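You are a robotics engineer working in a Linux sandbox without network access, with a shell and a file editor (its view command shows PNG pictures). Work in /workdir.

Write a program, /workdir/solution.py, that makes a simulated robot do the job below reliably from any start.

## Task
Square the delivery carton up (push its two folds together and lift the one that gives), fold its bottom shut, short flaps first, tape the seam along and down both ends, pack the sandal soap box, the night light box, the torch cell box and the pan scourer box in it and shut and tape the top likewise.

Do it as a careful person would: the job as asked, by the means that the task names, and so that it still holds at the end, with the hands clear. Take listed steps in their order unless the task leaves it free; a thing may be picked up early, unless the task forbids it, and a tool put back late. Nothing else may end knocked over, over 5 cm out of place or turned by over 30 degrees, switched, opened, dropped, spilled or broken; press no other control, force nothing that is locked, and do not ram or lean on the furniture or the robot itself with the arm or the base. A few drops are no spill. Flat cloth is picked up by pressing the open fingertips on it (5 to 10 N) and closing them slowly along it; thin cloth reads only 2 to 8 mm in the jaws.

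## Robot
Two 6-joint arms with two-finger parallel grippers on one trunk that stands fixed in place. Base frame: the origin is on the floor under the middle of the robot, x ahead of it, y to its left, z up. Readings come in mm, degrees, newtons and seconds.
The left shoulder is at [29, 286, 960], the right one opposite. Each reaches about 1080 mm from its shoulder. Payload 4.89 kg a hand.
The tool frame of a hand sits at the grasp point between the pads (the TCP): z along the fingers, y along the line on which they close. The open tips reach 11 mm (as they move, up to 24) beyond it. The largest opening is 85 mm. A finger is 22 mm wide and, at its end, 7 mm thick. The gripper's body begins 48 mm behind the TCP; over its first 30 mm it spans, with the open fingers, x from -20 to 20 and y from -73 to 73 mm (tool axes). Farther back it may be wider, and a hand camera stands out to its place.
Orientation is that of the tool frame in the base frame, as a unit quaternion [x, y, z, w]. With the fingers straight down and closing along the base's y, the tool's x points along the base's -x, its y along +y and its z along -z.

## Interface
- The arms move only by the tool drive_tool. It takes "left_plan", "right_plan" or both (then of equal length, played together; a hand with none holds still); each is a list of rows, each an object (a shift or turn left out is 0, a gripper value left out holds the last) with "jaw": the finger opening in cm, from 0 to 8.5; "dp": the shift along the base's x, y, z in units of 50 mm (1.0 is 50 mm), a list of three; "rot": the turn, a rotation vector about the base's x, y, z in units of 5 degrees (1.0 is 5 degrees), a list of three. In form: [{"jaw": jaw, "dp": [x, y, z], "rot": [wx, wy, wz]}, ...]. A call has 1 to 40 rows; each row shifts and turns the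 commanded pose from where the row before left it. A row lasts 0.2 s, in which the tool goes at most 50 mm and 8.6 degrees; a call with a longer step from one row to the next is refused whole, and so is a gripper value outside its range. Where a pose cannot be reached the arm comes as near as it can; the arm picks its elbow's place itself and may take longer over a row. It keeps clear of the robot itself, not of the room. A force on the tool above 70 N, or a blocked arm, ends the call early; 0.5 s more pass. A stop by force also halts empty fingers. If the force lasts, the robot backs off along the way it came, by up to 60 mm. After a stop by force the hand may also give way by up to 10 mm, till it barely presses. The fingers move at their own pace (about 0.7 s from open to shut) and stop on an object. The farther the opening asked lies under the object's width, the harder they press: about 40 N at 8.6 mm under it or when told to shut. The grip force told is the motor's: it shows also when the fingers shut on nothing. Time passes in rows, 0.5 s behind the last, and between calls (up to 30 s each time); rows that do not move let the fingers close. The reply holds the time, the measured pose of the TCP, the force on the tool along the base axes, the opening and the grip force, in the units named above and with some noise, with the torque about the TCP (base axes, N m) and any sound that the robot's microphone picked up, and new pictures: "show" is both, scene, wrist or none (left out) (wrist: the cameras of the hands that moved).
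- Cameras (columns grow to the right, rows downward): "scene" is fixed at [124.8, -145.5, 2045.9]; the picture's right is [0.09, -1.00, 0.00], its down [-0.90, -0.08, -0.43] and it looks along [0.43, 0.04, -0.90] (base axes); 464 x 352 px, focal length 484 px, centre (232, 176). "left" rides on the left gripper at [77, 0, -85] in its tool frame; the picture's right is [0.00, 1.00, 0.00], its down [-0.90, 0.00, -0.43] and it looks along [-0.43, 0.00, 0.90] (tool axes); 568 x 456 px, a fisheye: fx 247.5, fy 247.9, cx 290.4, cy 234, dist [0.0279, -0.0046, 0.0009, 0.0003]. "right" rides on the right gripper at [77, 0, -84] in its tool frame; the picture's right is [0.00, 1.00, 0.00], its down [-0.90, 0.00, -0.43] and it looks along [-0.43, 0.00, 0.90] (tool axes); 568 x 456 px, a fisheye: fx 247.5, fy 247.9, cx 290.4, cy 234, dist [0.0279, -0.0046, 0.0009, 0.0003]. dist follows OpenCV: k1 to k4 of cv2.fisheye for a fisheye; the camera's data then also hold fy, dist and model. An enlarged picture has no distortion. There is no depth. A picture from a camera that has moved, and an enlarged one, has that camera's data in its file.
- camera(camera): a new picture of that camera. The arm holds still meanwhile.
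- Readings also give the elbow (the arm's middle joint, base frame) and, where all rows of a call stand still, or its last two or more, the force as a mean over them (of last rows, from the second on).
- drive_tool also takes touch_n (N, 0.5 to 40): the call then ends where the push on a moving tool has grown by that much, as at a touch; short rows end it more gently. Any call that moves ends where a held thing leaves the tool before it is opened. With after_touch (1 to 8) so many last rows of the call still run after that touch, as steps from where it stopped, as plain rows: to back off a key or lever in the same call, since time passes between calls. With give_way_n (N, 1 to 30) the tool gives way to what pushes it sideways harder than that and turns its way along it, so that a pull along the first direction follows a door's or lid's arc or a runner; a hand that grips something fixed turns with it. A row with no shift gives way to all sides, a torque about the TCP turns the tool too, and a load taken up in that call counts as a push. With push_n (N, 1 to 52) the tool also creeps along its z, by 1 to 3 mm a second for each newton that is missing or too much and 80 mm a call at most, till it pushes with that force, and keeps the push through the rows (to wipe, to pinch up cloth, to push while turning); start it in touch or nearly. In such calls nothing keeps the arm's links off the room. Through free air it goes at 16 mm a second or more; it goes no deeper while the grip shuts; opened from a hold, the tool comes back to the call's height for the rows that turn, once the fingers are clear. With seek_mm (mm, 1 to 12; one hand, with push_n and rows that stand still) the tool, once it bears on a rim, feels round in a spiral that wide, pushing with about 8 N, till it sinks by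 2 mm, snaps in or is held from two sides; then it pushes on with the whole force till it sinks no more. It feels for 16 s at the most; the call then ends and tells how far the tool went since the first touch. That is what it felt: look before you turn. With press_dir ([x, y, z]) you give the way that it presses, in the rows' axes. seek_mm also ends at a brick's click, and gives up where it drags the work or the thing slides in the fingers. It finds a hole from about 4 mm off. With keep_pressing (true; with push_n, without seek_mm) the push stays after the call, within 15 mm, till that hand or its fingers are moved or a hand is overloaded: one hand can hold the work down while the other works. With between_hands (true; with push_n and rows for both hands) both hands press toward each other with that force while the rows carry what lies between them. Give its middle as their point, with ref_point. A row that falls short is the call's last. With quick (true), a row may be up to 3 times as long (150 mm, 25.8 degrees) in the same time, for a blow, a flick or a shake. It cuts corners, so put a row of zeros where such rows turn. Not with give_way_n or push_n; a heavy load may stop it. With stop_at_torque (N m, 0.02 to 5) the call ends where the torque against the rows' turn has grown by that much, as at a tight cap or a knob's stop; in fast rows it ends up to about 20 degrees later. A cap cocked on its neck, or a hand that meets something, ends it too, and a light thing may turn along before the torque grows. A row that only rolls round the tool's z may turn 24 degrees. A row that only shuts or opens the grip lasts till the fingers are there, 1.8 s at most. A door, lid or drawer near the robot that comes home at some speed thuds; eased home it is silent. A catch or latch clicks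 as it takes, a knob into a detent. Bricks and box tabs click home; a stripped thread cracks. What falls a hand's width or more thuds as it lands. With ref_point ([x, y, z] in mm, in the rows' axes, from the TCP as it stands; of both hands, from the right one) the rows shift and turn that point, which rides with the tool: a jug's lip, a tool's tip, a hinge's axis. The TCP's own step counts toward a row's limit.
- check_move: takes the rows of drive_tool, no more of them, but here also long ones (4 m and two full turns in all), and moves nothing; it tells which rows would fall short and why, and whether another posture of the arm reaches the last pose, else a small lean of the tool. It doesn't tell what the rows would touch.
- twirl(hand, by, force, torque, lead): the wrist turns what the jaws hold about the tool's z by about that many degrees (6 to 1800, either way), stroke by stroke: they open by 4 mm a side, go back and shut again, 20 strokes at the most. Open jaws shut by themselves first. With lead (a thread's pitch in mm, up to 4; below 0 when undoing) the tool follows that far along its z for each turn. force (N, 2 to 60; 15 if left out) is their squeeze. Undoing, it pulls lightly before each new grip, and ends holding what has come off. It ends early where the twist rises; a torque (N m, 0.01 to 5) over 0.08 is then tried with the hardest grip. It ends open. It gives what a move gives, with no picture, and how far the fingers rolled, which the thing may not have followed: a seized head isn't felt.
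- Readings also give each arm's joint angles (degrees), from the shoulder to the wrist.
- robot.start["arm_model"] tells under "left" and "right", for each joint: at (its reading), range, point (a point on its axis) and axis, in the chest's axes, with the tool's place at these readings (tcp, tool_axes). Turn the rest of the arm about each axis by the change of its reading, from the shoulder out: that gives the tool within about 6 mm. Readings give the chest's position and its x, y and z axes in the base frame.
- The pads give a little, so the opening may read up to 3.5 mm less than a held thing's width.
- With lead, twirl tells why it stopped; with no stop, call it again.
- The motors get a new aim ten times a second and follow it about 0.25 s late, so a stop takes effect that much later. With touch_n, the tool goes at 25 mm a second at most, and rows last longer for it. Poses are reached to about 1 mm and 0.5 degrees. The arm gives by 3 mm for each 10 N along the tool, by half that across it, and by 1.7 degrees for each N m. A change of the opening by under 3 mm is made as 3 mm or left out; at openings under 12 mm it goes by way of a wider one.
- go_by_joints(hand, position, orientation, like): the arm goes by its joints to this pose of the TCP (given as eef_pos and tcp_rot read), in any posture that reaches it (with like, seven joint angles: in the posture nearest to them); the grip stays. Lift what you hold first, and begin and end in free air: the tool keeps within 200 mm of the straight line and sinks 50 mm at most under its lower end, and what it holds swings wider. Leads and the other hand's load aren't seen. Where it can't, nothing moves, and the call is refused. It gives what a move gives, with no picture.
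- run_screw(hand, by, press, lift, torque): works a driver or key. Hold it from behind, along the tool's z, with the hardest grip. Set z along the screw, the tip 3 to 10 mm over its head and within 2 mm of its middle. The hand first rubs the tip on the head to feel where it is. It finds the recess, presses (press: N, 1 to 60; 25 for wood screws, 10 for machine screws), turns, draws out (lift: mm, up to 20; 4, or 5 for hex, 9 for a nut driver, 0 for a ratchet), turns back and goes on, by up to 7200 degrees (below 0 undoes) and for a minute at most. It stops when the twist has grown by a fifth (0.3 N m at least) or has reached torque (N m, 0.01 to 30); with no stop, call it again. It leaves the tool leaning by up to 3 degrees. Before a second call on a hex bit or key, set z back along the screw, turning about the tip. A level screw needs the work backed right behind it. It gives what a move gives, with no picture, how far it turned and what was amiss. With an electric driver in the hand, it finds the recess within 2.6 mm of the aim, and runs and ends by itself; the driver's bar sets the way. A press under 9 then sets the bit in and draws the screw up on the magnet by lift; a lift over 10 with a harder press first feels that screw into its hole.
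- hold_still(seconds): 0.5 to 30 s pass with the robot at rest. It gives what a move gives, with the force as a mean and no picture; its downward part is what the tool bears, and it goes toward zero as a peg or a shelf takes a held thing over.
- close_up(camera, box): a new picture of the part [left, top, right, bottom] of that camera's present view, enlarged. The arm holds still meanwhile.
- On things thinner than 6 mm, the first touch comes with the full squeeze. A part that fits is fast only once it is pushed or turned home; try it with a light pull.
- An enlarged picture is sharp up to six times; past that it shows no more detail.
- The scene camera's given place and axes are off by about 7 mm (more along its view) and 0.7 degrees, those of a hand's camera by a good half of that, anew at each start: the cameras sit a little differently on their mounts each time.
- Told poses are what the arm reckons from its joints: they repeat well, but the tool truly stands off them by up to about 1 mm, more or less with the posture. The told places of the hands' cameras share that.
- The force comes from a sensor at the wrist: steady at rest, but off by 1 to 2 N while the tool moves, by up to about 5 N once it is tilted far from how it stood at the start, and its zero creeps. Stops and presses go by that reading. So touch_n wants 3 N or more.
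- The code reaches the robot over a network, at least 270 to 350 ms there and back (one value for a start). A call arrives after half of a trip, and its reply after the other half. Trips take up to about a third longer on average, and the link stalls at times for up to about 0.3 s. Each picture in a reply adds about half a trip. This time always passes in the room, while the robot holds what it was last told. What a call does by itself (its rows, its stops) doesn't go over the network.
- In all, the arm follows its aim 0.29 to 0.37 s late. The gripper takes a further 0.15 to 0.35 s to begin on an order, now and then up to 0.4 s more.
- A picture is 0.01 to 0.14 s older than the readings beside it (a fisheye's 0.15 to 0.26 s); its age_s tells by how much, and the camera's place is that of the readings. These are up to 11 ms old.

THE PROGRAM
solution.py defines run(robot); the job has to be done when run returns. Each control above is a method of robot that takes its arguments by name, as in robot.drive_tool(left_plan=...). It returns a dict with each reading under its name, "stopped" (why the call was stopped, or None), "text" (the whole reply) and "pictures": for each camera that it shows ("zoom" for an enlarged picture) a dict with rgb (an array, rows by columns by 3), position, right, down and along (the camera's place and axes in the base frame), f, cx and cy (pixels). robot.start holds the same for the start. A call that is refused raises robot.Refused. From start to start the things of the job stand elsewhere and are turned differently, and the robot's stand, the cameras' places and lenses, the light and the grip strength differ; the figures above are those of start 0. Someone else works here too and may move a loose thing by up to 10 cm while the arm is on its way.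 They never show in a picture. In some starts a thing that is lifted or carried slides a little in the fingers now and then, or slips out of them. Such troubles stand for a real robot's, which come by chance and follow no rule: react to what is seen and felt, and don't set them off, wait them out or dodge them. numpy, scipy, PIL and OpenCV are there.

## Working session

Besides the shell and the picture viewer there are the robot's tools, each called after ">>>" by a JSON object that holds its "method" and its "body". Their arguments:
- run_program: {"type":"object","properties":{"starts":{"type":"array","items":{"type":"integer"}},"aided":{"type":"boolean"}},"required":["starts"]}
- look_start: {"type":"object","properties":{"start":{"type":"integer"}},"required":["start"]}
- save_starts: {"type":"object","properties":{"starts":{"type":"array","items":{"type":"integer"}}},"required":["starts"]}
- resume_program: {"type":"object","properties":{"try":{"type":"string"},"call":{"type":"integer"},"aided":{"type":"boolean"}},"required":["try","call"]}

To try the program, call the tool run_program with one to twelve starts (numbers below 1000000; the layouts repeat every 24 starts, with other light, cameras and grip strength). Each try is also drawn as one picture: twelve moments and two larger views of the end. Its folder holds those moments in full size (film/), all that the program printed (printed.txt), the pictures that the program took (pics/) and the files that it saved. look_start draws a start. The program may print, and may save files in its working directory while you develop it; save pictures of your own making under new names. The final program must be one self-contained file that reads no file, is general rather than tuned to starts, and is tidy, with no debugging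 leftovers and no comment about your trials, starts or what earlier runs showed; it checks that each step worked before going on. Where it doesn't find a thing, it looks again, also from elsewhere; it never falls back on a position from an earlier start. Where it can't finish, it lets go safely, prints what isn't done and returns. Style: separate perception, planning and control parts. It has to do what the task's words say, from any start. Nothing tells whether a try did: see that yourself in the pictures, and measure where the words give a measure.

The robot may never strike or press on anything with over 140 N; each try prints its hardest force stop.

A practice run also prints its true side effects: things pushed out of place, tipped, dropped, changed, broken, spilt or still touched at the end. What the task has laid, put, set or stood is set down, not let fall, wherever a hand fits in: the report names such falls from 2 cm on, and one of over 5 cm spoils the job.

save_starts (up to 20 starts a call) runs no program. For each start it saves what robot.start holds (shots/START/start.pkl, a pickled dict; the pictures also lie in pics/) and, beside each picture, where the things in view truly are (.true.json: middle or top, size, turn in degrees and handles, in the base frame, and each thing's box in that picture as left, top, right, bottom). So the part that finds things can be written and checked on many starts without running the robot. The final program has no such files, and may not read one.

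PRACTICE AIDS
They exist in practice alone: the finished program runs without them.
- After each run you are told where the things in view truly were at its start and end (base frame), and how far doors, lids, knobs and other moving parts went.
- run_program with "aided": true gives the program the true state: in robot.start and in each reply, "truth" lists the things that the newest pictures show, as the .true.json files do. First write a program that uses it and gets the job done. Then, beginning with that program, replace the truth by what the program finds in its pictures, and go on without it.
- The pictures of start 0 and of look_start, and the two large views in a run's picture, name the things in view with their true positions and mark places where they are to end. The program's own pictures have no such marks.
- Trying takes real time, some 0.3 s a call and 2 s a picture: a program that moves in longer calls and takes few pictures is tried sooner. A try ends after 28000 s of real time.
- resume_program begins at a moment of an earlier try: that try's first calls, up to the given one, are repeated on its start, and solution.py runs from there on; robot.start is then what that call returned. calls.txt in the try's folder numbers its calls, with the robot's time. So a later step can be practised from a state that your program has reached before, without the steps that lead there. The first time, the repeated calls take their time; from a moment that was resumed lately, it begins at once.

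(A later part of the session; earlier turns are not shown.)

```bash
cd /workdir && cat src/45_scene.py src/55_planner.py
```

```text
# ======================================================================================
# Perception: the things on the table
# ======================================================================================
GOOD_SHARE, FAIR_SHARE, POOR_SHARE = 0.75, 0.6, 0.4  # of a thing's outline that is met in the pictures
UNMOVED = 8.0  # a thing that seems to have moved less has not moved


class Thing:
    """What is believed of a thing: its place, its form (such as flap angles) and its looks."""

    def __init__(self, name, parts=(), size=50, bulk=None, period=180):
        self.name, self.size, self.bulk, self.period = name, size, bulk, period
        self.place, self.views = None, []
        self.become(parts)

    def become(self, parts, form=(), play=(), others=()):
        """`parts` pairs materials with shapes (solids, or functions of the form).

        `play` is the form's spread; `others` are forms that the thing may have taken instead.
        """
        self.parts, self.form, self.play, self.others = parts, np.array(form, float), np.array(play, float), list(others)
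        self.views = []

    def looks(self, form=None):
        form = self.form if form is None else form
        return [(material, shape(*form) if callable(shape) else shape) for material, shape in self.parts]

    def solids(self):
        return self.bulk or self.looks()[0][1]


class Box(Thing):
    def __init__(self, goods):
        super().__init__(goods.name, [(goods, goods_shape(goods, TRAY_FLOOR))])
        self.goods = goods


class Scene:
    """The table and the things on it."""

    def __init__(self):
        self.height = None
        self.carton = Thing("carton", [("card", tube_shape(FLAT))], 200)
        self.gun = Thing("tape gun", [("red", GUN_RED), ("roll", GUN_ROLL + GUN_RED)], 200, GUN_BULK, 360)
        self.tray = Thing("tray", [("tray", TRAY)], 200)
        self.leaflet = Thing("leaflet", bulk=LEAFLET)
        self.table = Thing("table", bulk=WALL_AND_SHELF)
        self.boxes = [Box(goods) for goods in GOODS]

    def things(self):
        things = (self.carton, self.gun, self.tray, self.leaflet, self.table, *self.boxes)
        return [thing for thing in things if thing.place is not None]

    def pose(self, thing):
        return planar(thing.place, self.height)

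    def room_on_table(self, points):
        pose = self.pose(self.table)
        return (TABLE_HALF - abs((points - pose[:3, 3]) @ pose[:3, :2])).min(-1)

    def _fit(self, thing, views, place, form, calibrate=False):
        parts = [(material, placed(shape, self.height)) for material, shape in thing.parts]
        return fit(views, parts, np.r_[place, form], np.r_[25, 25, 12, thing.play], calibrate=calibrate)

    def _search(self, thing, views, form, centre, reach, yaws, calibrate=False):
        """The best fit that begins from a search; each quarter of the yaws gets its own."""
        step = 12 if thing.parts[0][0] in ("card", "tray") else 8
        marks, results = silhouette(thing.looks(form), step), []
        for sector in np.array_split(yaws, max(1, len(yaws) // 7)):
            place, score = search(views, marks, self.height, centre, reach, sector, step)
            results.append((score, search(views, marks, self.height, place[:2], step, place[2] + np.arange(-9, 10, 3), step / 3)))
        results.sort(key=lambda entry: -entry[1][1])
        fits = [self._fit(thing, views, place, form, calibrate) for _, (place, _) in results[:1 if calibrate else 3]]
        return max(fits, key=lambda result: result.share)

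    def _locate(self, thing, views):
        """The best fit near where a thing was, and how far its rim would have moved."""
        result = self._fit(thing, views, thing.place, thing.form)
        for form in [thing.form] + thing.others:
            if result.share < GOOD_SHARE:
                elsewhere = self._search(thing, views, form, thing.place[:2], 132, thing.place[2] + np.arange(-48, 49, 12))
                result = elsewhere if elsewhere.share > result.share + 0.08 else result
        change = result.values[:3] - thing.place
        return result, np.linalg.norm(change[:2]) + thing.size / 130 * abs(change[2])

    def _adopt(self, thing, result, views):
        if result.share >= POOR_SHARE:
            thing.place, thing.form, thing.views = result.values[:3], result.values[3:], views
        return result.share >= POOR_SHARE

    def discover(self, thing, views, calibrate=False):
        """Look for a thing anywhere on the table, or a box anywhere about the tray."""
        chart = plan_view(views, thing.parts[0][0], self.height + 15) * (self.room_on_table(MAP) > -20)
        if thing in self.boxes and self.tray.place is not None:
            chart *= ramp(np.linalg.norm(MAP[..., :2] - self.tray.place[:2], axis=-1), 350, 140) * (self.room_on_table(MAP) > 15)
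        yaws = np.arange(0, thing.period, 12) + (0 if thing.place is None else thing.place[2] - thing.period / 2)
        return self._adopt(thing, self._search(thing, views, thing.form, densest(chart, thing.size), 40 + thing.size / 2, yaws, calibrate), [])

    def follow(self, thing, views):
        """Find a thing near where it was. Returns how far it has moved, or None if it is not seen."""
        result, shifted = self._locate(thing, views)
        return shifted if self._adopt(thing, result, views) else None

    def confirm(self, thing, views):
        """How far close views show a thing off where it was seen last, or None if they leave that in doubt."""
        result, shifted = self._locate(thing, views)
        if shifted > UNMOVED:
            in_full_view = thing in self.boxes and result.share >= GOOD_SHARE
            return shifted if in_full_view and self._adopt(thing, result, views) else None
        if result.share < POOR_SHARE:
            return None
        views = thing.views[:4] + views
        return shifted if self._adopt(thing, self._fit(thing, views, thing.place, thing.form), views) else None

    def glance(self, things, views):
        """Take note of those things that the views plainly show elsewhere. Returns whether there are any."""
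        gone = [thing for thing in things if self._fit(thing, views, thing.place, thing.form).share < POOR_SHARE]
        found = [(thing, *self._locate(thing, views)) for thing in gone]
        return any([self._adopt(thing, result, []) for thing, result, shifted in found
                    if shifted > 2 * UNMOVED and result.share > FAIR_SHARE and result.spread[:2].max() < 1.5])

    def survey(self, views):
        """Find the table and all things, and learn the cameras' errors from the flat carton. Returns what is missing."""
        learn_table_hue(views)
        self.height = table_height_by_sight(views)
        self.table.place = table_place(views, self.height)
        if not self.discover(self.carton, views, calibrate=True):
            return [self.carton]
        self._find_slots(views)
        result = fit(views, [("card", lambda values: placed(tube_shape(FLAT), values[3])(values[:3]))],
                     np.r_[self.carton.place, self.height], [25, 25, 12, 15], calibrate=True)
        self.carton.place, self.height = result.values[:3], result.values[3]
        self.table.place = table_place(views, self.height)
        missing = [thing for thing in (self.tray, self.gun, *self.boxes) if not self.discover(thing, views)]
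        place, score = search(views, leaflet_marks, self.height, self.table.place[:2], 400, np.arange(-170, -9, 10), 16)
        if score < 0.4:
            return missing + [self.leaflet]
        self.leaflet.place, _ = search(views, leaflet_marks, self.height, place[:2], 20, place[2] + np.arange(-8, 9, 2), 4)
        return missing

    def correct_height(self, height, views):
        """Fit the survey anew to the table's height as it was felt."""
        self.height = height
        for thing in (self.carton, self.tray, self.gun, *self.boxes):
            self._adopt(thing, self._fit(thing, views, thing.place, thing.form, calibrate=thing is self.carton), [])

    def _find_slots(self, views):
        """The flat carton's outline is the same when turned round; the slots between its upper flaps are not."""
        def darkness(place):
            slot, beside = (apply(planar(place, self.height), grid(xs, (-105, -90, -75, 75, 90, 105), [10]))
                            for xs in ((37, 40, 43), (26, 54)))
            return sum(lookup(view.light, view.project(beside)).mean() - lookup(view.light, view.project(slot)).mean()
                       for view in views)

        place = self.carton.place
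        best = max((place, place + 180 * Z + 2 * FLAT_MIDDLE * heading(place[2])), key=darkness)
        self.carton.place = np.array([*best[:2], wrap(best[2])])


def grip_as_seen(views, tool, grip, material, solids):
    """The tool's pose in the frame of the thing that it holds, or None. `grip` is how it was seen last."""
    def regrip(values):
        return grip @ shift(values[:3]) @ turn(values[3:])

    parts = [(material, lambda values: [apply(tool @ np.linalg.inv(regrip(values)), solid) for solid in solids])]
    for slide, pivot in itertools.product((0, 15, -15), (0, -12, 12)):
        result = fit(views, parts, np.array([slide, 0, 0, 0, pivot, 0]), [6, 1, 6, 0.7, 4, 0.7], reaches=(14, 12, 8, 5, 3, 3))
        if result.share > POOR_SHARE:
            return regrip(result.values)
    return None


def untaped(views, frame, rim):
    """The stretches of the seam and the end walls on which no view shows a band unlike the card beside it."""
    end, top = HALF_LENGTH + CARD / 2, rim + CARD / 2
    stretches = {"the seam": (grid(np.arange(-100, 101, 20), [0], [top]), Z),
                 "the left end": (grid([-end], [0], top - np.array([10, 22, 34])), -X),
                 "the right end": (grid([end], [0], top - np.array([10, 22, 34])), X)}
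    bare = []
    for name, (points, normal) in stretches.items():
        contrasts = []
        for view in views:
            if unit(view.pose()[:3, 3] - apply(frame, points).mean(0)) @ frame[:3, :3] @ normal > 0.1:
                pixels = view.project(apply(frame, points[:, None] + Y * column([-10, 10, -42, 42])))
                colours = np.stack([lookup(np.ascontiguousarray(layer), pixels)
                                    for layer in (*np.moveaxis(view.hue, -1, 0), 0.3 * np.log(view.light + 0.02))], -1)
                contrasts.append(np.linalg.norm(colours[:, :2] - colours[:, 2:], axis=-1))
        if contrasts and (np.max(contrasts, axis=0).min(-1) < 0.06).mean() > 0.15:
            bare.append(name)
    return bare


# ======================================================================================
# Planning: clearances, the choice of manoeuvres and places, and routes through free air
# ======================================================================================
AMPLE, ROUTE_GAP = 25.0, 15.0
DETOURS = np.array([(0, 0, 70), (0, 0, 160), (-130, 0, 50)])
Roadmap = namedtuple("Roadmap", "ends moves lengths remaining")
REST = {"left": pose_of([430, 330, 1180], -X, -Z), "right": pose_of([430, -560, 1180], -X, -Z)}


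class Obstacles:
    """Convex solids as their faces' planes."""

    def __init__(self, solids):
        faces = [np.unique(ConvexHull(solid).equations.round(3), axis=0) for solid in solids]
        most = max(map(len, faces), default=1)
        padded = [np.vstack([f, np.repeat(f[:1], most - len(f), 0)]) for f in faces]
        self.planes = np.array(padded + [[[0, 0, 0, 999]] * most], np.float32)

    def gap(self, centres, radii=0.0):
        """The least gap of balls [..., n, 3] to the solids; a little short by their edges."""
        beyond = centres.astype(np.float32) @ self.planes[..., :3].reshape(-1, 3).T + self.planes[..., 3].ravel()
        return (beyond.reshape(*centres.shape[:-1], *self.planes.shape[:2]).max(-1).min(-1) - radii).min(-1)


class Space:
    """The room as it is believed to be. `handled` may be touched by the hands; `absent` is not there."""

    def __init__(self, scene, handled=None, reserved=(), absent=()):
        def solids(things):
            return [apply(scene.pose(thing), solid) for thing in things for solid in thing.solids()]

        present = [thing for thing in scene.things() if thing not in absent]
        self.scene, self.idle = scene, {hand: arm_body(hand, REST[hand], 85) for hand in HANDS}
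        self.handled = Obstacles(solids([thing for thing in present if thing is handled]))
        self.others = Obstacles(solids([thing for thing in present if thing is not handled]) + list(reserved))

    def margin(self, body, touching=False):
        """The least of an arm's room and its gaps to the things and the table."""
        radii = body.radii + np.pad(LINK_BULGES, (0, len(body.radii) - len(LINK_BULGES)))
        low = body.centres[..., 2] - radii - self.scene.height
        if touching:
            low = low[..., :FINGERS.start]
        return np.minimum.reduce([body.room, self.others.gap(body.centres, radii), low.min(-1),
                                  self.handled.gap(body.centres[..., ARM, :], radii[ARM])])

    def margins(self, manoeuvre, frames):
        """How much room a manoeuvre leaves when it is done in each of the frames [n, 4, 4]."""
        keys = {hand: [] for hand in manoeuvre.jaws}
        for phase, share in itertools.product(manoeuvre.phases.values(), (0, 0.35, 0.7, 1)):
            if share == 1 or max(map(len, phase.values())) > 3:
                for hand, poses in keys.items():
                    poses.append(phase[hand][round(share * (len(phase[hand]) - 1))] if hand in phase else poses[-1])
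        bodies = [arm_body(hand, frames[:, None] @ np.array(poses), manoeuvre.jaws[hand], manoeuvre.loads.get(hand))
                  for hand, poses in keys.items()]
        margins = [self.margin(body, touching=True).min(-1) for body in bodies]
        margins += [180 - abs(np.diff(body.joints, axis=-2)).max((-1, -2), initial=0) for body in bodies]
        idle = [self.idle[hand] for hand in HANDS if hand not in keys]
        margins.append(arms_gap(*bodies, *idle, manoeuvre.slack).min(-1))
        if manoeuvre.swept is not None:
            margins.append(self.others.gap(apply(frames, manoeuvre.swept)) + 10)
        return np.minimum.reduce(margins)

    def best(self, options, frame, now=None):
        """The roomiest option, carried into the base frame, and its margin. Of equals, the one nearest to `now`."""
        def effort(option):
            hover = option.phases["hover"]
            return sum(abs(inverse_kinematics(hand, frame @ hover[hand][0])[0] - inverse_kinematics(hand, now[hand])[0]).max()
                       for hand in hover) if now else 0

        margins = [self.margins(option, frame[None])[0] for option in options]
        merits = [min(margin, AMPLE) - option.cost - 0.03 * effort(option) - 0.15 * k
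                  for k, (margin, option) in enumerate(zip(margins, options))]
        option = options[np.argmax(merits)]
        phases = {name: {hand: frame @ poses for hand, poses in phase.items()} for name, phase in option.phases.items()}
        return option._replace(phases=phases), margins[np.argmax(merits)]

    def paired(self, steps, frame):
        """Two-handed options, made of the roomiest of each hand's."""
        tops = [sorted(options, key=lambda option: -min(self.margins(option, frame[None])[0], AMPLE))[:2] for options in steps]
        return [joined(*pair) for pair in itertools.product(*tops)]

    def room_for(self, steps, frame):
        return min(self.best(options, frame)[1] for options in steps)

    def ranked_places(self, places, solids, steps, gap):
        """Of `places`, listed by preference, those where a shape stands free and all steps can be done, best first.

        A step is a list of options. Yields places with their margins.
        """
        outline_points = np.vstack([np.vstack(solids)] + [(solid + np.roll(solid, k, 0)) / 2 for solid in solids for k in (1, 2, 4)])
        frames = planar(places, self.scene.height)
        footing = AMPLE + np.minimum(self.scene.room_on_table(apply(frames, np.vstack(solids))).min(-1) - 5, 0) / 2.5
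        places, frames, footing = (values[footing > 0] for values in (places, frames, footing))
        later = []
        for first in range(0, len(places), 150):
            chunk = slice(first, first + 150)
            margins = np.minimum(self.others.gap(apply(frames[chunk], outline_points)) - gap + AMPLE / 2, footing[chunk])
            for options in steps:
                reached = np.full(len(margins), -999.0)
                for option in options:
                    wanting = (margins > 0) & (reached < margins)
                    if wanting.any():
                        reached[wanting] = np.maximum(reached[wanting], self.margins(option, frames[chunk][wanting]))
                margins = np.minimum(margins, reached)
            yield from ((place, margin) for place, margin in zip(places[chunk], margins) if margin >= AMPLE)
            later += [(place, margin) for place, margin in zip(places[chunk], margins) if 0 < margin < AMPLE]
        yield from sorted(later, key=lambda entry: -entry[1])

    def route(self, starts, goals, jaws, loads, still):
        """Both hands' poses along a way, by the joints, from `starts` to `goals` that keeps clear of everything.

        The hands named in `still` make no detours.
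        """
        random = np.random.default_rng(0)
        for scattered in (0, 5, 12):
            detours = np.vstack([DETOURS, random.normal([-50, 0, 60], 110, (scattered, 3))])
            way = common_way(*(self._roadmap(hand, starts[hand], goals[hand], jaws[hand], loads.get(hand),
                                             None if hand in still else detours) for hand in HANDS))
            if way:
                return way
        raise Failed("there is no clear way for the arms")

    def _roadmap(self, hand, start, goal, jaw, load, detours):
        """An arm's clear moves between stations; the first two stations are its start and its goal."""
        ends = arm_body(hand, np.array([start, goal]), jaw, load)
        stations = ends.joints
        if detours is not None:
            others = arm_body(hand, np.vstack([REST[hand][None], shift(detours) @ start, shift(detours) @ goal]), jaw, load)
            stations = np.vstack([stations, others.joints[self.margin(others) > 0]])
        first, second = np.triu_indices(len(stations))
        t = np.linspace(0, 1, 25)[:, None]
        poses = forward_kinematics(hand, (1 - t) * stations[first, None] + t * stations[second, None])[0]
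        body = arm_body(hand, poses, jaw, load)
        clear = (self.margin(body) >= wanted_gap(body.centres, ends.centres, self.margin(ends))).all(-1)
        travels = np.linalg.norm(np.diff(body.centres, axis=1), axis=-1).max(-1).sum(-1)
        moves, lengths = {}, np.full((len(stations),) * 2, np.inf)
        for k in np.flatnonzero(clear):
            for key, order in (((first[k], second[k]), 1), ((second[k], first[k]), -1)):
                moves[key], lengths[key] = (poses[k, ::order], body._replace(centres=body.centres[k, ::order])), travels[k]
        remaining = lengths[:, 1]
        for _ in stations:
            remaining = (lengths + remaining).min(-1)
        return Roadmap(ends, moves, lengths, remaining)


def wanted_gap(centres, end_centres, end_gaps):
    """The gap that balls [..., n, 3] should keep along a way. Near its two ends it may be as small as there."""
    away = np.linalg.norm(centres[..., None, :, :] - end_centres, axis=-1).max(-1)
    return np.minimum(ROUTE_GAP, (end_gaps - 4 + 0.08 * away).min(-1))


def common_way(left, right):
    """The shortest way through both arms' roadmaps on which they keep clear of each other, or None."""
    end_centres, end_gaps = np.hstack([left.ends.centres, right.ends.centres]), arms_gap(left.ends, right.ends)
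    queue, reached = [(0, 0, ((0, 0), (0, 0)))], set()
    for _ in range(6000):
        if not queue:
            break
        _, cost, way = heapq.heappop(queue)
        (i, j), (k, m) = way[-2:]
        if (k, m) in reached:
            continue
        a, b = left.moves[i, k][1], right.moves[j, m][1]
        if (arms_gap(a, b) < wanted_gap(np.hstack([a.centres, b.centres]), end_centres, end_gaps)).any():
            continue
        if (k, m) == (1, 1):
            return {hand: np.vstack([roadmap.moves[key][0] for key in zip(stations[1:], stations[2:])])
                    for hand, roadmap, stations in zip(HANDS, (left, right), zip(*way))}
        reached.add((k, m))
        costs = cost + 40 + left.lengths[k][:, None] + right.lengths[m]
        totals = costs + left.remaining[:, None] + right.remaining
        for station in map(tuple, np.argwhere(np.isfinite(totals)).tolist()):
            if station not in reached:
                heapq.heappush(queue, (totals[station], costs[station], way + (station,)))
    return None


def overhead_way(starts, goals):
    """The direct way by the joints, for hands that are high above everything."""
    t = np.linspace(0, 1, 49)[:, None]
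    return {hand: forward_kinematics(hand, (1 - t) * inverse_kinematics(hand, starts[hand])[0]
                                     + t * inverse_kinematics(hand, goals[hand])[0])[0] for hand in HANDS}


def places_near(place, reach, step, yaws, pivot=0.0):
    """Places about `place`, the nearest first. `pivot` is the shape's middle along its x."""
    steps = np.arange(-reach, reach + 1, step)
    offsets = grid(steps, steps, np.asarray(yaws) - place[2])
    offsets = offsets[np.argsort(np.linalg.norm(offsets * [1, 1, 2], axis=1), kind="stable")]
    return place + offsets + pivot * (heading(place[2]) - heading(place[2] + offsets[:, 2]))
```

```bash
cd /workdir && cat src/50_manoeuvres.py
```

```text
# ======================================================================================
# Planning: the manoeuvres, each in the frame of the thing that it handles
# ======================================================================================
# `phases` maps a name to each hand's poses; the first phase hovers clear of the thing.
# `swept` holds points that the thing passes; `slack` lets the two hands' balls overlap;
# `cost` is how much more room than the others' an option must leave to be chosen.
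Manoeuvre = namedtuple("Manoeuvre", "phases jaws loads swept slack cost", defaults=({}, None, 0, 0))
SIDES = {"left": -1, "right": 1}  # the end of the carton, along its x, at which each hand works


def fingertip(point, z, x, jaw, edge=0.0):
    """Tool poses that put the fingertips' middle, moved by `edge` along the tool's x, at points."""
    return pose_of(point, x, z).reshape(-1, 4, 4) @ shift([-edge, 0, -tip_length(jaw)])


def leaning(lean, toward):
    """The tool's z when it points down and, by `lean`, toward a level direction."""
    return toward * sind(lean) - Z * cosd(lean)


def column(values):
    return np.array(values, float).reshape(-1, 1)


def both(make, *args):
    return {hand: make(side, *args) for hand, side in SIDES.items()}


def moved(poses, *shifts):
    """The last of the poses, shifted by each of the vectors."""
    return shift(np.array(shifts, float)) @ poses[-1]


def feeling_options():
    """A fingertip comes down on the table beside the flat carton."""
    spots = [(x, y, 0) for x in (-170, 0, 150, 320) for y in (-185, -80, 0, 80, 185) if abs(x - 75) > 100 or abs(y) > 125]
    return [Manoeuvre({"hover": {hand: fingertip(spot + 110 * Z, -Z, x, 60)}, "ready": {hand: fingertip(spot + 25 * Z, -Z, x, 60)}},
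                      {hand: 60}) for spot in spots for hand, side in SIDES.items() for x in (side * X, -Y)]


def dragging_steps(target):
    """Each hand's options to press on the flat carton and slide it to `target`."""
    middle = shift(FLAT_MIDDLE * X)
    frames = np.array([blend(middle, target @ middle, t) for t in np.linspace(0, 1, 9)])
    swept = apply(frames, grid(np.linspace(-185, 185, 9), np.linspace(-126, 126, 5), [8])).reshape(-1, 3)

    def option(hand, y, lean, wrist_side, camera):
        def at(*heights):
            point = SIDES[hand] * 125 * X + y * Y + Z * (column(heights) + 11 * sind(lean))
            return fingertip(point, leaning(lean, -wrist_side), camera * wrist_side, 60)
        phases = {"hover": frames[0] @ at(120), "press": frames[0] @ at(22, 9), "drag": frames @ at(9), "leave": frames[-1] @ at(120)}
        return Manoeuvre({name: {hand: poses} for name, poses in phases.items()}, {hand: 60}, swept=swept)

    return [[option(hand, *stance) for stance in itertools.product((0, -60, 60), (0, 20), (side * X, -Y), (1, -1))]
            for hand, side in SIDES.items()]


def squaring(shove, angle):
    """The left fingers stop one fold; the right ones push the other, lift it and carry it far past upright.

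    Only the fingertips' edges touch, at the hinges: pushed on their outer corners, the folds do not give.
    The carton, open by `angle` so far, may be shoved along meanwhile to give the left hand room to lean.
    """
    first = FLAT if angle < 15 else min(angle - 8, 80)

    def slide(angles):
        return np.interp(angles, [max(first, 20), max(first + 15, 60)], [0, shove])

    def left(angles):
        angles = column(angles)
        lean = np.interp(angles, [10, 40, 70, 95], [9, 16, 16, 28])
        corner = X * (slide(angles) - 110 - 3.6 * sind(angles)) + Z * (0.3 + 22 * sind(lean))
        return fingertip(corner, leaning(lean, X), -X, 60, -11)

    def right(angles, squeeze):
        angles = column(angles)
        fold = X * (slide(angles) + 110) + 4 * Z + (150 - column(squeeze)) * (X * cosd(angles) + Z * sind(angles))
        return fingertip(fold, leaning(np.clip((angles - 90) / 2, 0, 30), X), X, 60, -11)

    stop, push = left(first), right(first, 0)
    apart, above = (6, 130) if first == FLAT else (30, 200)
    phases = {"hover": dict(left=moved(stop, [-apart, 0, above]), right=moved(push, [2 * apart, 0, above - push[0, 2, 3] + 20])),
              "ready": dict(left=moved(stop, [-apart, 0, 25], [-apart, 0, 0]), right=moved(push, [apart + 2, 0, 25], [apart + 2, 0, 0]))}
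    if first == FLAT:
        angles = [FLAT, FLAT, 7, 10, 10, 20]
        phases["squeeze"] = dict(left=left(angles), right=right(angles, [0, 4, 5, 8, 19, 10]))
    else:
        phases["squeeze"] = dict(left=stop, right=right(first, 4))
    up = np.linspace(max(first, 20), 95, 16)
    phases["lift"] = dict(left=left(up), right=right(up, np.interp(up, [20, 30, 45, 60], [10, 8, 6, 5])))
    phases["let go"] = dict(left=moved(left(95), [-15, 0, 10], [-60, 0, 170]))
    phases["bend"] = dict(right=right(np.linspace(99, 135.5, 10), 4))
    phases["leave"] = dict(right=np.vstack([right([128, 120, 112, 104, 95, 85], [3, 2, 1, 1, 1, 0]), moved(right(85, 0), [15, 0, 30], [30, 0, 70])]))
    flat, leant = grid(np.linspace(-110, 262 + shove / 2, 9), (-126, 0, 126), [8]), grid([-1], (-126, 0, 126), [1])
    swept = np.vstack([flat] + [X * (shove - 114) + leant * [t, 1, t] for t in (20, 50, 80, 108)])
    return Manoeuvre(phases, dict(left=60, right=60), swept=swept, cost=shove / 10)


def squaring_options(angle):
    return [squaring(shove, angle) for shove in (0, 40, 80)]


# The hands clamp the carton by its end walls. A stance is the camera's side (1 is outward),
# the tool's angle to the seam and its roll off the vertical; each hand chooses its own.
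CLAMP_ROLLS = {1: (-45, -20, -65), -1: (45, 70, 25), 0: (0, -25, -50, 25)}  # for so many quarter turns


def stances(turns):
    return [(camera, angle, roll) for camera, angle in ((1, 40), (-1, 40), (-1, 58)) for roll in CLAMP_ROLLS[turns]]


def clamp(hand, stance, gap, height=0.0):
    """Fingertips against an end wall, `gap` from the carton's middle."""
    camera, angle, roll = stance
    outward, back = SIDES[hand] * X, Z * cosd(roll) + Y * sind(roll)
    point = outward * column(gap) + Z * column(height)
    return fingertip(point, -outward * cosd(angle) - back * sind(angle), camera * back, 70, 11 * camera)


def clamping(hand, stance, height):
    """Phases that close in on a carton whose walls' middle is at `height`, or leave it when played backward."""
    return {"hover": {hand: clamp(hand, stance, 165, height + 110)}, "near": {hand: clamp(hand, stance, [135, 116], height)},
            "squeeze": {hand: clamp(hand, stance, 107.5, height)}}


def landing_steps(height, turns):
    """What a place must leave room for if the carton is to be set down there after so many quarter turns."""
    return [[Manoeuvre(clamping(hand, np.add(stance, [0, 0, 90 * turns]), height), {hand: 70}) for stance in stances(turns)]
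            for hand in HANDS]


def carrying_steps(height, target, target_height, turns):
    """Each hand's options to lift the carton, give it quarter turns about its x and set it down at `target`."""
    lift = shift(Z * (175 if turns else height + 25))
    frames = np.array([blend(lift, target @ lift, t) @ turn(-90 * turns * t * X) for t in np.linspace(0, 1, 13)])
    low, size = min(height, 126), np.array([114, 126, 78] if height == LYING else [114, 78, 126])
    swept = apply(frames, np.maximum(grid(*[(-1, -0.5, 0, 0.5, 1)] * 3) * size, [-999, -999, -low])).reshape(-1, 3)

    def option(hand, stance):
        phases = clamping(hand, stance, height)
        phases["carry"] = {hand: frames @ clamp(hand, stance, 107.5)}
        down = clamping(hand, np.add(stance, [0, 0, 90 * turns]), target_height - 1)
        for name, like in (("lower", "squeeze"), ("release", "near"), ("leave", "hover")):
            phases[name] = {hand: target @ down[like][hand][::-1]}
        return Manoeuvre(phases, {hand: 70}, swept=swept)

    return [[option(hand, stance) for stance in stances(turns)] for hand in HANDS]


def joined(a, b):
    """Two hands' manoeuvres as one."""
    return a._replace(phases={name: {**a.phases[name], **b.phases[name]} for name in a.phases}, jaws={**a.jaws, **b.jaws})


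def on_flap(hinge, inward, angles, radius):
    """Points on a flap that is folded inward by `angles`, and the normals of its outer face."""
    return (hinge + radius * (Z * cosd(angles) + inward * sind(angles)), Z * sind(angles) - inward * cosd(angles))


def short_folding_options(rim, bend=153):
    """The short flaps are bent far in, so that they stay level when they spring back."""
    def push(side, angles):
        point, normal = on_flap(side * HALF_LENGTH * X + (rim - SHORT_DROP) * Z, -side * X, column(angles), 52)
        z = leaning(10, -side * X)
        across = abs(dot(normal, np.cross(Y, z)))[:, None]
        return fingertip(point + (CARD / 2 + 11 * across) * normal, z, side * X, 0)

    return [Manoeuvre({"hover": both(lambda s: moved(push(s, 0), [35 * s, 0, 90])),
                       "ready": both(lambda s: moved(push(s, 0), [16 * s, 0, 40], [12 * s, 0, 0])),
                       "fold": both(push, np.arange(0, 111, 5)),
                       "bend": both(push, np.linspace(113, bend, 11)),
                       "leave": both(lambda s: np.vstack([push(s, np.linspace(145, 60, 9)), moved(push(s, 60), [25 * s, 0, 110])]))},
                      dict(left=0, right=0))]


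def long_folding_options(rim):
    """Both long flaps are pushed shut at once, so that the carton does not slide."""
    def push(side, flap, angles):
        angles = column(angles)
        radius = np.interp(angles, [0, 60], [58, 52])
        past_middle = np.interp(angles, [55, 85], [10, 0])  # the leaning fingers meet the flap above their tips
        point, normal = on_flap(flap * side * HALF_WIDTH * Y + rim * Z, -flap * side * Y, angles, radius)
        cos, sin = cosd(angles), np.maximum(sind(angles), 0)
        stand_off = CARD / 2 + (7 + 6 * cos) * cos + 11 * sind(28) * sin
        return fingertip(point + stand_off * normal - side * past_middle * X, leaning(28, -side * X), side * X, 0)

    return [Manoeuvre({"hover": both(lambda s: moved(push(s, flap, -35), [45 * s, 0, 100])),
                       "ready": both(lambda s: moved(push(s, flap, -35), [15 * s, 8 * s * flap, 35], [0, 8 * s * flap, 0])),
                       "begin": both(push, flap, np.arange(-35, 36, 5)),
                       "fold": both(push, flap, np.linspace(40, 95, 12)),
                       "leave": both(lambda s: np.vstack([push(s, flap, np.linspace(88, 30, 7)),
                                                          moved(push(s, flap, 30), [45 * s, 15 * s * flap, 80])]))},
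                      dict(left=0, right=0), slack=45) for flap in (1, -1)]


def splaying_options(rim):
    """The long flaps are bent outward from within, to let the packing hand's camera pass."""
    def push(side, flap, angles):
        angles = column(angles)
        point, normal = on_flap(flap * side * HALF_WIDTH * Y + rim * Z, -flap * side * Y, angles, 58)
        stand_off = 9 * cosd(angles) - 5 * sind(angles)
        return fingertip(point - stand_off * normal - 10 * side * X, leaning(28, -side * X), side * X, 0)

    return [Manoeuvre({"hover": both(lambda s: moved(push(s, flap, 0), [45 * s, -15 * s * flap, 95])),
                       "ready": both(lambda s: moved(push(s, flap, 0), [15 * s, -15 * s * flap, 35], [0, -12 * s * flap, 0])),
                       "bend": both(push, flap, np.arange(0, -46, -5)),
                       "leave": both(lambda s: np.vstack([push(s, flap, [-30, -15, 0]), moved(push(s, flap, 0), [45 * s, 0, 95])]))},
                      dict(left=0, right=0), slack=45) for flap in (1, -1)]


# ---- the tape gun ----
GUN_BALLS = np.array([(-40, 0, 29, 20), (0, 0, 29, 20), (60, 0, 29, 20), (130, 26, 29, 59), (185, -12, 27, 36), (228, -32, 27, 31)], float)
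TAPING_TILT, STEEP_TILT = 45, 80
START_LEAN, END_LEAN = 4.0, 52.0
TAIL = 45.0  # how far the tape runs down an end wall: not quite to its middle, where the other seam's tape ends
BLADE_LEAN, CUT_TIPS = 42.0, (0, 4, 8, 12, 16)  # the blade meets the far wall at this lean; the gun is tipped on by these angles
Leg = namedtuple("Leg", "points normals leans forces")


def gun_grip(tilt):
    """The tool's pose in the gun's frame when it holds the handle, `tilt` off the handle's line."""
    return pose_of([44, 0, GUN_HEIGHT + 3], X * sind(tilt) + Z * cosd(tilt), X * cosd(tilt) - Z * sind(tilt))


def load_of(balls, grip):
    """Balls of a thing's frame in the frame of the tool that holds it at `grip`."""
    return np.column_stack([apply(np.linalg.inv(grip), balls[:, :3]), balls[:, 3]])


def gun_handling_options(grip):
    held = grip[None]
    return [Manoeuvre({"hover": dict(right=moved(held, [-25, 0, 85])), "reach": dict(right=moved(held, [0, 0, 40], [0, 0, 0])),
                       "lift": dict(right=moved(held, [0, 0, 110]))}, dict(right=50))]


def gun_sliding_options(target):
    """The gun is slid over the table to `target`. Near the robot it can be taken only from steeply above."""
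    frames = np.array([blend(np.eye(4), target, t) for t in np.linspace(0, 1, 9)])
    options = []
    for tilt in (TAPING_TILT, STEEP_TILT):
        taking, = gun_handling_options(gun_grip(tilt))
        phases = {"hover": taking.phases["hover"], "reach": taking.phases["reach"], "slide": dict(right=frames @ gun_grip(tilt)),
                  "leave": dict(right=target @ taking.phases["hover"]["right"])}
        options.append(taking._replace(phases=phases, swept=apply(frames, np.vstack(GUN_BULK)).reshape(-1, 3)))
    return options


def roller_track(rim):
    """The roller's way up one end wall, along the seam and down the other, in legs.

    The long flaps end short of the walls, so each edge is a pair of steps. The roller climbs them only
    when it trails, and would lodge between them on its way down if it were pressed on there.
    """
    end, flap_end, top = HALF_LENGTH + CARD / 2, HALF_LENGTH - 5.3, rim + CARD / 2
    stations = {  # x, depth under the top, the normal's angle, the gun's lean and the force
        "press": [(end, TAIL, 0, START_LEAN, 7.5)],
        "up": [(end, 12, 0, 12, 7.5)],
        "onto": [(end, 5, 0, 14, 7.5), (end, 5, 45, 14, 8), (flap_end, 0, 35, 14, 8), (flap_end, 0, 90, 14, 8), (90, 0, 90, 14, 9)],
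        "near third": [(35, 0, 90, 5, 11)],
        "middle third": [(-35, 0, 90, 25, 11)],
        "far third": [(-90, 0, 90, END_LEAN, 10)],
        "over": [(-flap_end, 0, 90, END_LEAN, 9), (-flap_end, 0, 110, END_LEAN, 6), (-end, 3, 135, END_LEAN, -4),
                 (-end, 7, 180, END_LEAN, -3), (-end, 9, 180, END_LEAN, 8.5), (-end, 14, 180, END_LEAN, 8.5)],
        "half down": [(-end, 30, 180, END_LEAN, 8.5)],
        "down": [(-end, TAIL, 180, END_LEAN, 8.5)]}
    for tip in CUT_TIPS:
        stations["cut", tip] = [(-end - 0.35 * tip, TAIL - 0.2 * tip, 180, BLADE_LEAN - tip, 8.5)]
    track, last = {}, stations["press"][0]
    for name, goals in stations.items():
        rows = [last]
        for goal in goals:
            rows.append(np.linspace(last, goal, 2 + int(np.max(abs(np.subtract(goal, last)) / [20, 20, 15, 4, 20])))[1:])
            last = goal
        x, depth, angle, lean, force = np.vstack(rows).T[..., None]
        track[name] = Leg(X * x + Z * (top - depth), X * cosd(angle) + Z * sind(angle), lean, force)
    return track


def gun_poses(leg, grip, stand_off=0.0):
    """Tool poses that hold the roller `stand_off` away from a leg of its track."""
    centres = leg.points + leg.normals * (ROLLER_RADIUS + stand_off)
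    return pose_of(centres, leaning(leg.leans, X), -Y) @ shift(-GUN_ROLLER) @ grip


def tape_start_options(rim, grip):
    """The left fingers hold both long flaps down ahead of the gun, which tapes up its end wall and a third of the seam."""
    track, options = roller_track(rim), []
    start = gun_poses(track["press"], grip, 30)[:1]
    for ahead, lean, camera in itertools.product((75, 95), (20, 35), (1, -1)):
        def straddle(heights):
            point = -ahead * X + Z * (rim + CARD / 2 + 11 * sind(lean) + column(heights))
            return fingertip(point, leaning(lean, X), camera * X, 85)
        options.append(Manoeuvre({"hover": dict(left=straddle(110), right=moved(start, [10, 0, 70])),
                                  "hold": dict(left=straddle([45, 0])), "ready": dict(right=start),
                                  "roll": dict(right=np.vstack([gun_poses(track[leg], grip) for leg in ("press", "onto", "near third")])),
                                  "let go": dict(left=moved(straddle(0), [0, 0, 25], [-50, 0, 110]))},
                                 dict(left=85, right=22), dict(right=load_of(GUN_BALLS, grip))))
    return options


def tape_end_options(rim, grip):
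    """The left fingers press on the taped top, behind the gun, while it runs down the far wall and cuts."""
    track, options = roller_track(rim), []
    edge = gun_poses(track["far third"], grip)[-1:]
    cut = gun_poses(track["cut", CUT_TIPS[-1]], grip)
    for spot, lean, azimuth in itertools.product(((70, 50, 0), (25, 50, 0)), (20, 40), (60, 95, 130, 165)):
        def press(heights):
            point = spot + Z * (rim + CARD / 2 + 11 * sind(lean) + column(heights))
            return fingertip(point, leaning(lean, -heading(azimuth)), heading(azimuth), 20)
        options.append(Manoeuvre({"hover": dict(left=press(70), right=edge), "hold": dict(left=press([15, 0])),
                                  "roll": dict(right=np.vstack([gun_poses(track["down"], grip), cut])),
                                  "away": dict(right=moved(cut, [-30, 0, 5], [-50, 0, 100])),
                                  "let go": dict(left=press([25, 80]))},
                                 dict(left=20, right=22), dict(right=load_of(GUN_BALLS, grip))))
    return options


# ---- the boxes ----
CARTON_FLOOR = 7.2
# Where each box is let go in the carton: along its x, and how high. The short flaps must swing far
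# down past them, so the flattest box is pushed on to the end wall and the last one lies on top.
SLOTS = {TORCH_CELLS: (39, CARTON_FLOOR), NIGHT_LIGHT: (29, CARTON_FLOOR), SOAP: (-35, CARTON_FLOOR),
         SCOURER: (2, CARTON_FLOOR + NIGHT_LIGHT.size[2])}
PUSHED_TO = 84.0


def box_grip(goods, camera=1):
    """The tool's pose in a box's frame (at its bottom), with the camera toward the end `camera`."""
    return fingertip(Z * (goods.size[2] - 14), leaning(10, camera * X), camera * X, goods.size[1])[0]


def box_balls(goods):
    length, width, height = goods.size
    return np.array([(x * (length - width) / 2, 0, height / 2, 0.62 * width) for x in (-1, 0, 1)])


def picking_options(goods, hand):
    """A box at the edge of the arm's reach is taken with the hand canted; it aligns itself in the fingers."""
    top = shift(Z * goods.size[2])

    def at(camera, cant, *heights):
        canted = shift(TRAY_FLOOR * Z) @ top @ turn(cant * X) @ np.linalg.inv(top)
        return {hand: canted @ shift(Z * column(heights)) @ box_grip(goods, camera)}
    return [Manoeuvre({"hover": at(*way, 75), "reach": at(*way, 25, 0), "lift": at(*way, 20, 100)},
                      {hand: goods.size[1] + 18}, cost=abs(way[1]) / 2)
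            for way in itertools.product((1, -1), (0, 8, -8, 16, -16))]


def placing_options(goods, hands, grip):
    x, floor = SLOTS[goods]

    def at(hand, camera, *heights):
        return {hand: shift(x * X + Z * column(heights)) @ turn(90 * camera * Z) @ grip}
    above = RIM_ON_BOTTOM + FLAP + 25
    return [Manoeuvre({"hover": at(*way, above), "enter": at(*way, floor + 50), "lower": at(*way, floor),
                       "leave": at(*way, floor + 30, above)}, {way[0]: goods.size[1] + 6}, cost=10 * (way[0] == "right"))
            for way in itertools.product(hands, (1, -1))]


def pushing_options(goods):
    """Both fingers, side by side, push a box squarely along the carton's floor to the end wall."""
    start, end = (x - goods.size[1] / 2 - 11 for x in (SLOTS[goods][0] - 6, PUSHED_TO))

    def at(hand, lean, xs, heights):
        return {hand: fingertip(X * column(xs) + Z * column(heights), leaning(lean, -X), -X, 40)}
    above, low = RIM_ON_BOTTOM + FLAP + 45, CARTON_FLOOR + 10
    return [Manoeuvre({"hover": at(hand, lean, start, above), "enter": at(hand, lean, start, low), "push": at(hand, 0, end, low),
                       "leave": at(hand, 0, [end - 12, end - 20], [low + 10, above])}, {hand: 40}) for lean in (4, 0) for hand in HANDS]


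def folding_steps(rim):
    return [short_folding_options(rim), long_folding_options(rim)]


def taping_steps(rim):
    return [tape_end_options(rim, gun_grip(TAPING_TILT)), tape_start_options(rim, gun_grip(TAPING_TILT))]


def lookout_options(hand, target, distance, azimuths):
    """Poses, in the base frame, from which a hand's camera looks at `target`; the best come first."""
    options = []
    for azimuth, elevation, roll in itertools.product(azimuths, (55, 68), (0, 90, -90, 180)):
        z = -heading(azimuth) * cosd(elevation) - Z * sind(elevation)
        pose = pose_of(target - distance * z, Z, z) @ turn(roll * Z) @ shift([-77, 0, 85])
        options.append(Manoeuvre({"hover": {hand: pose[None]}}, {hand: 85}))
    return options
```

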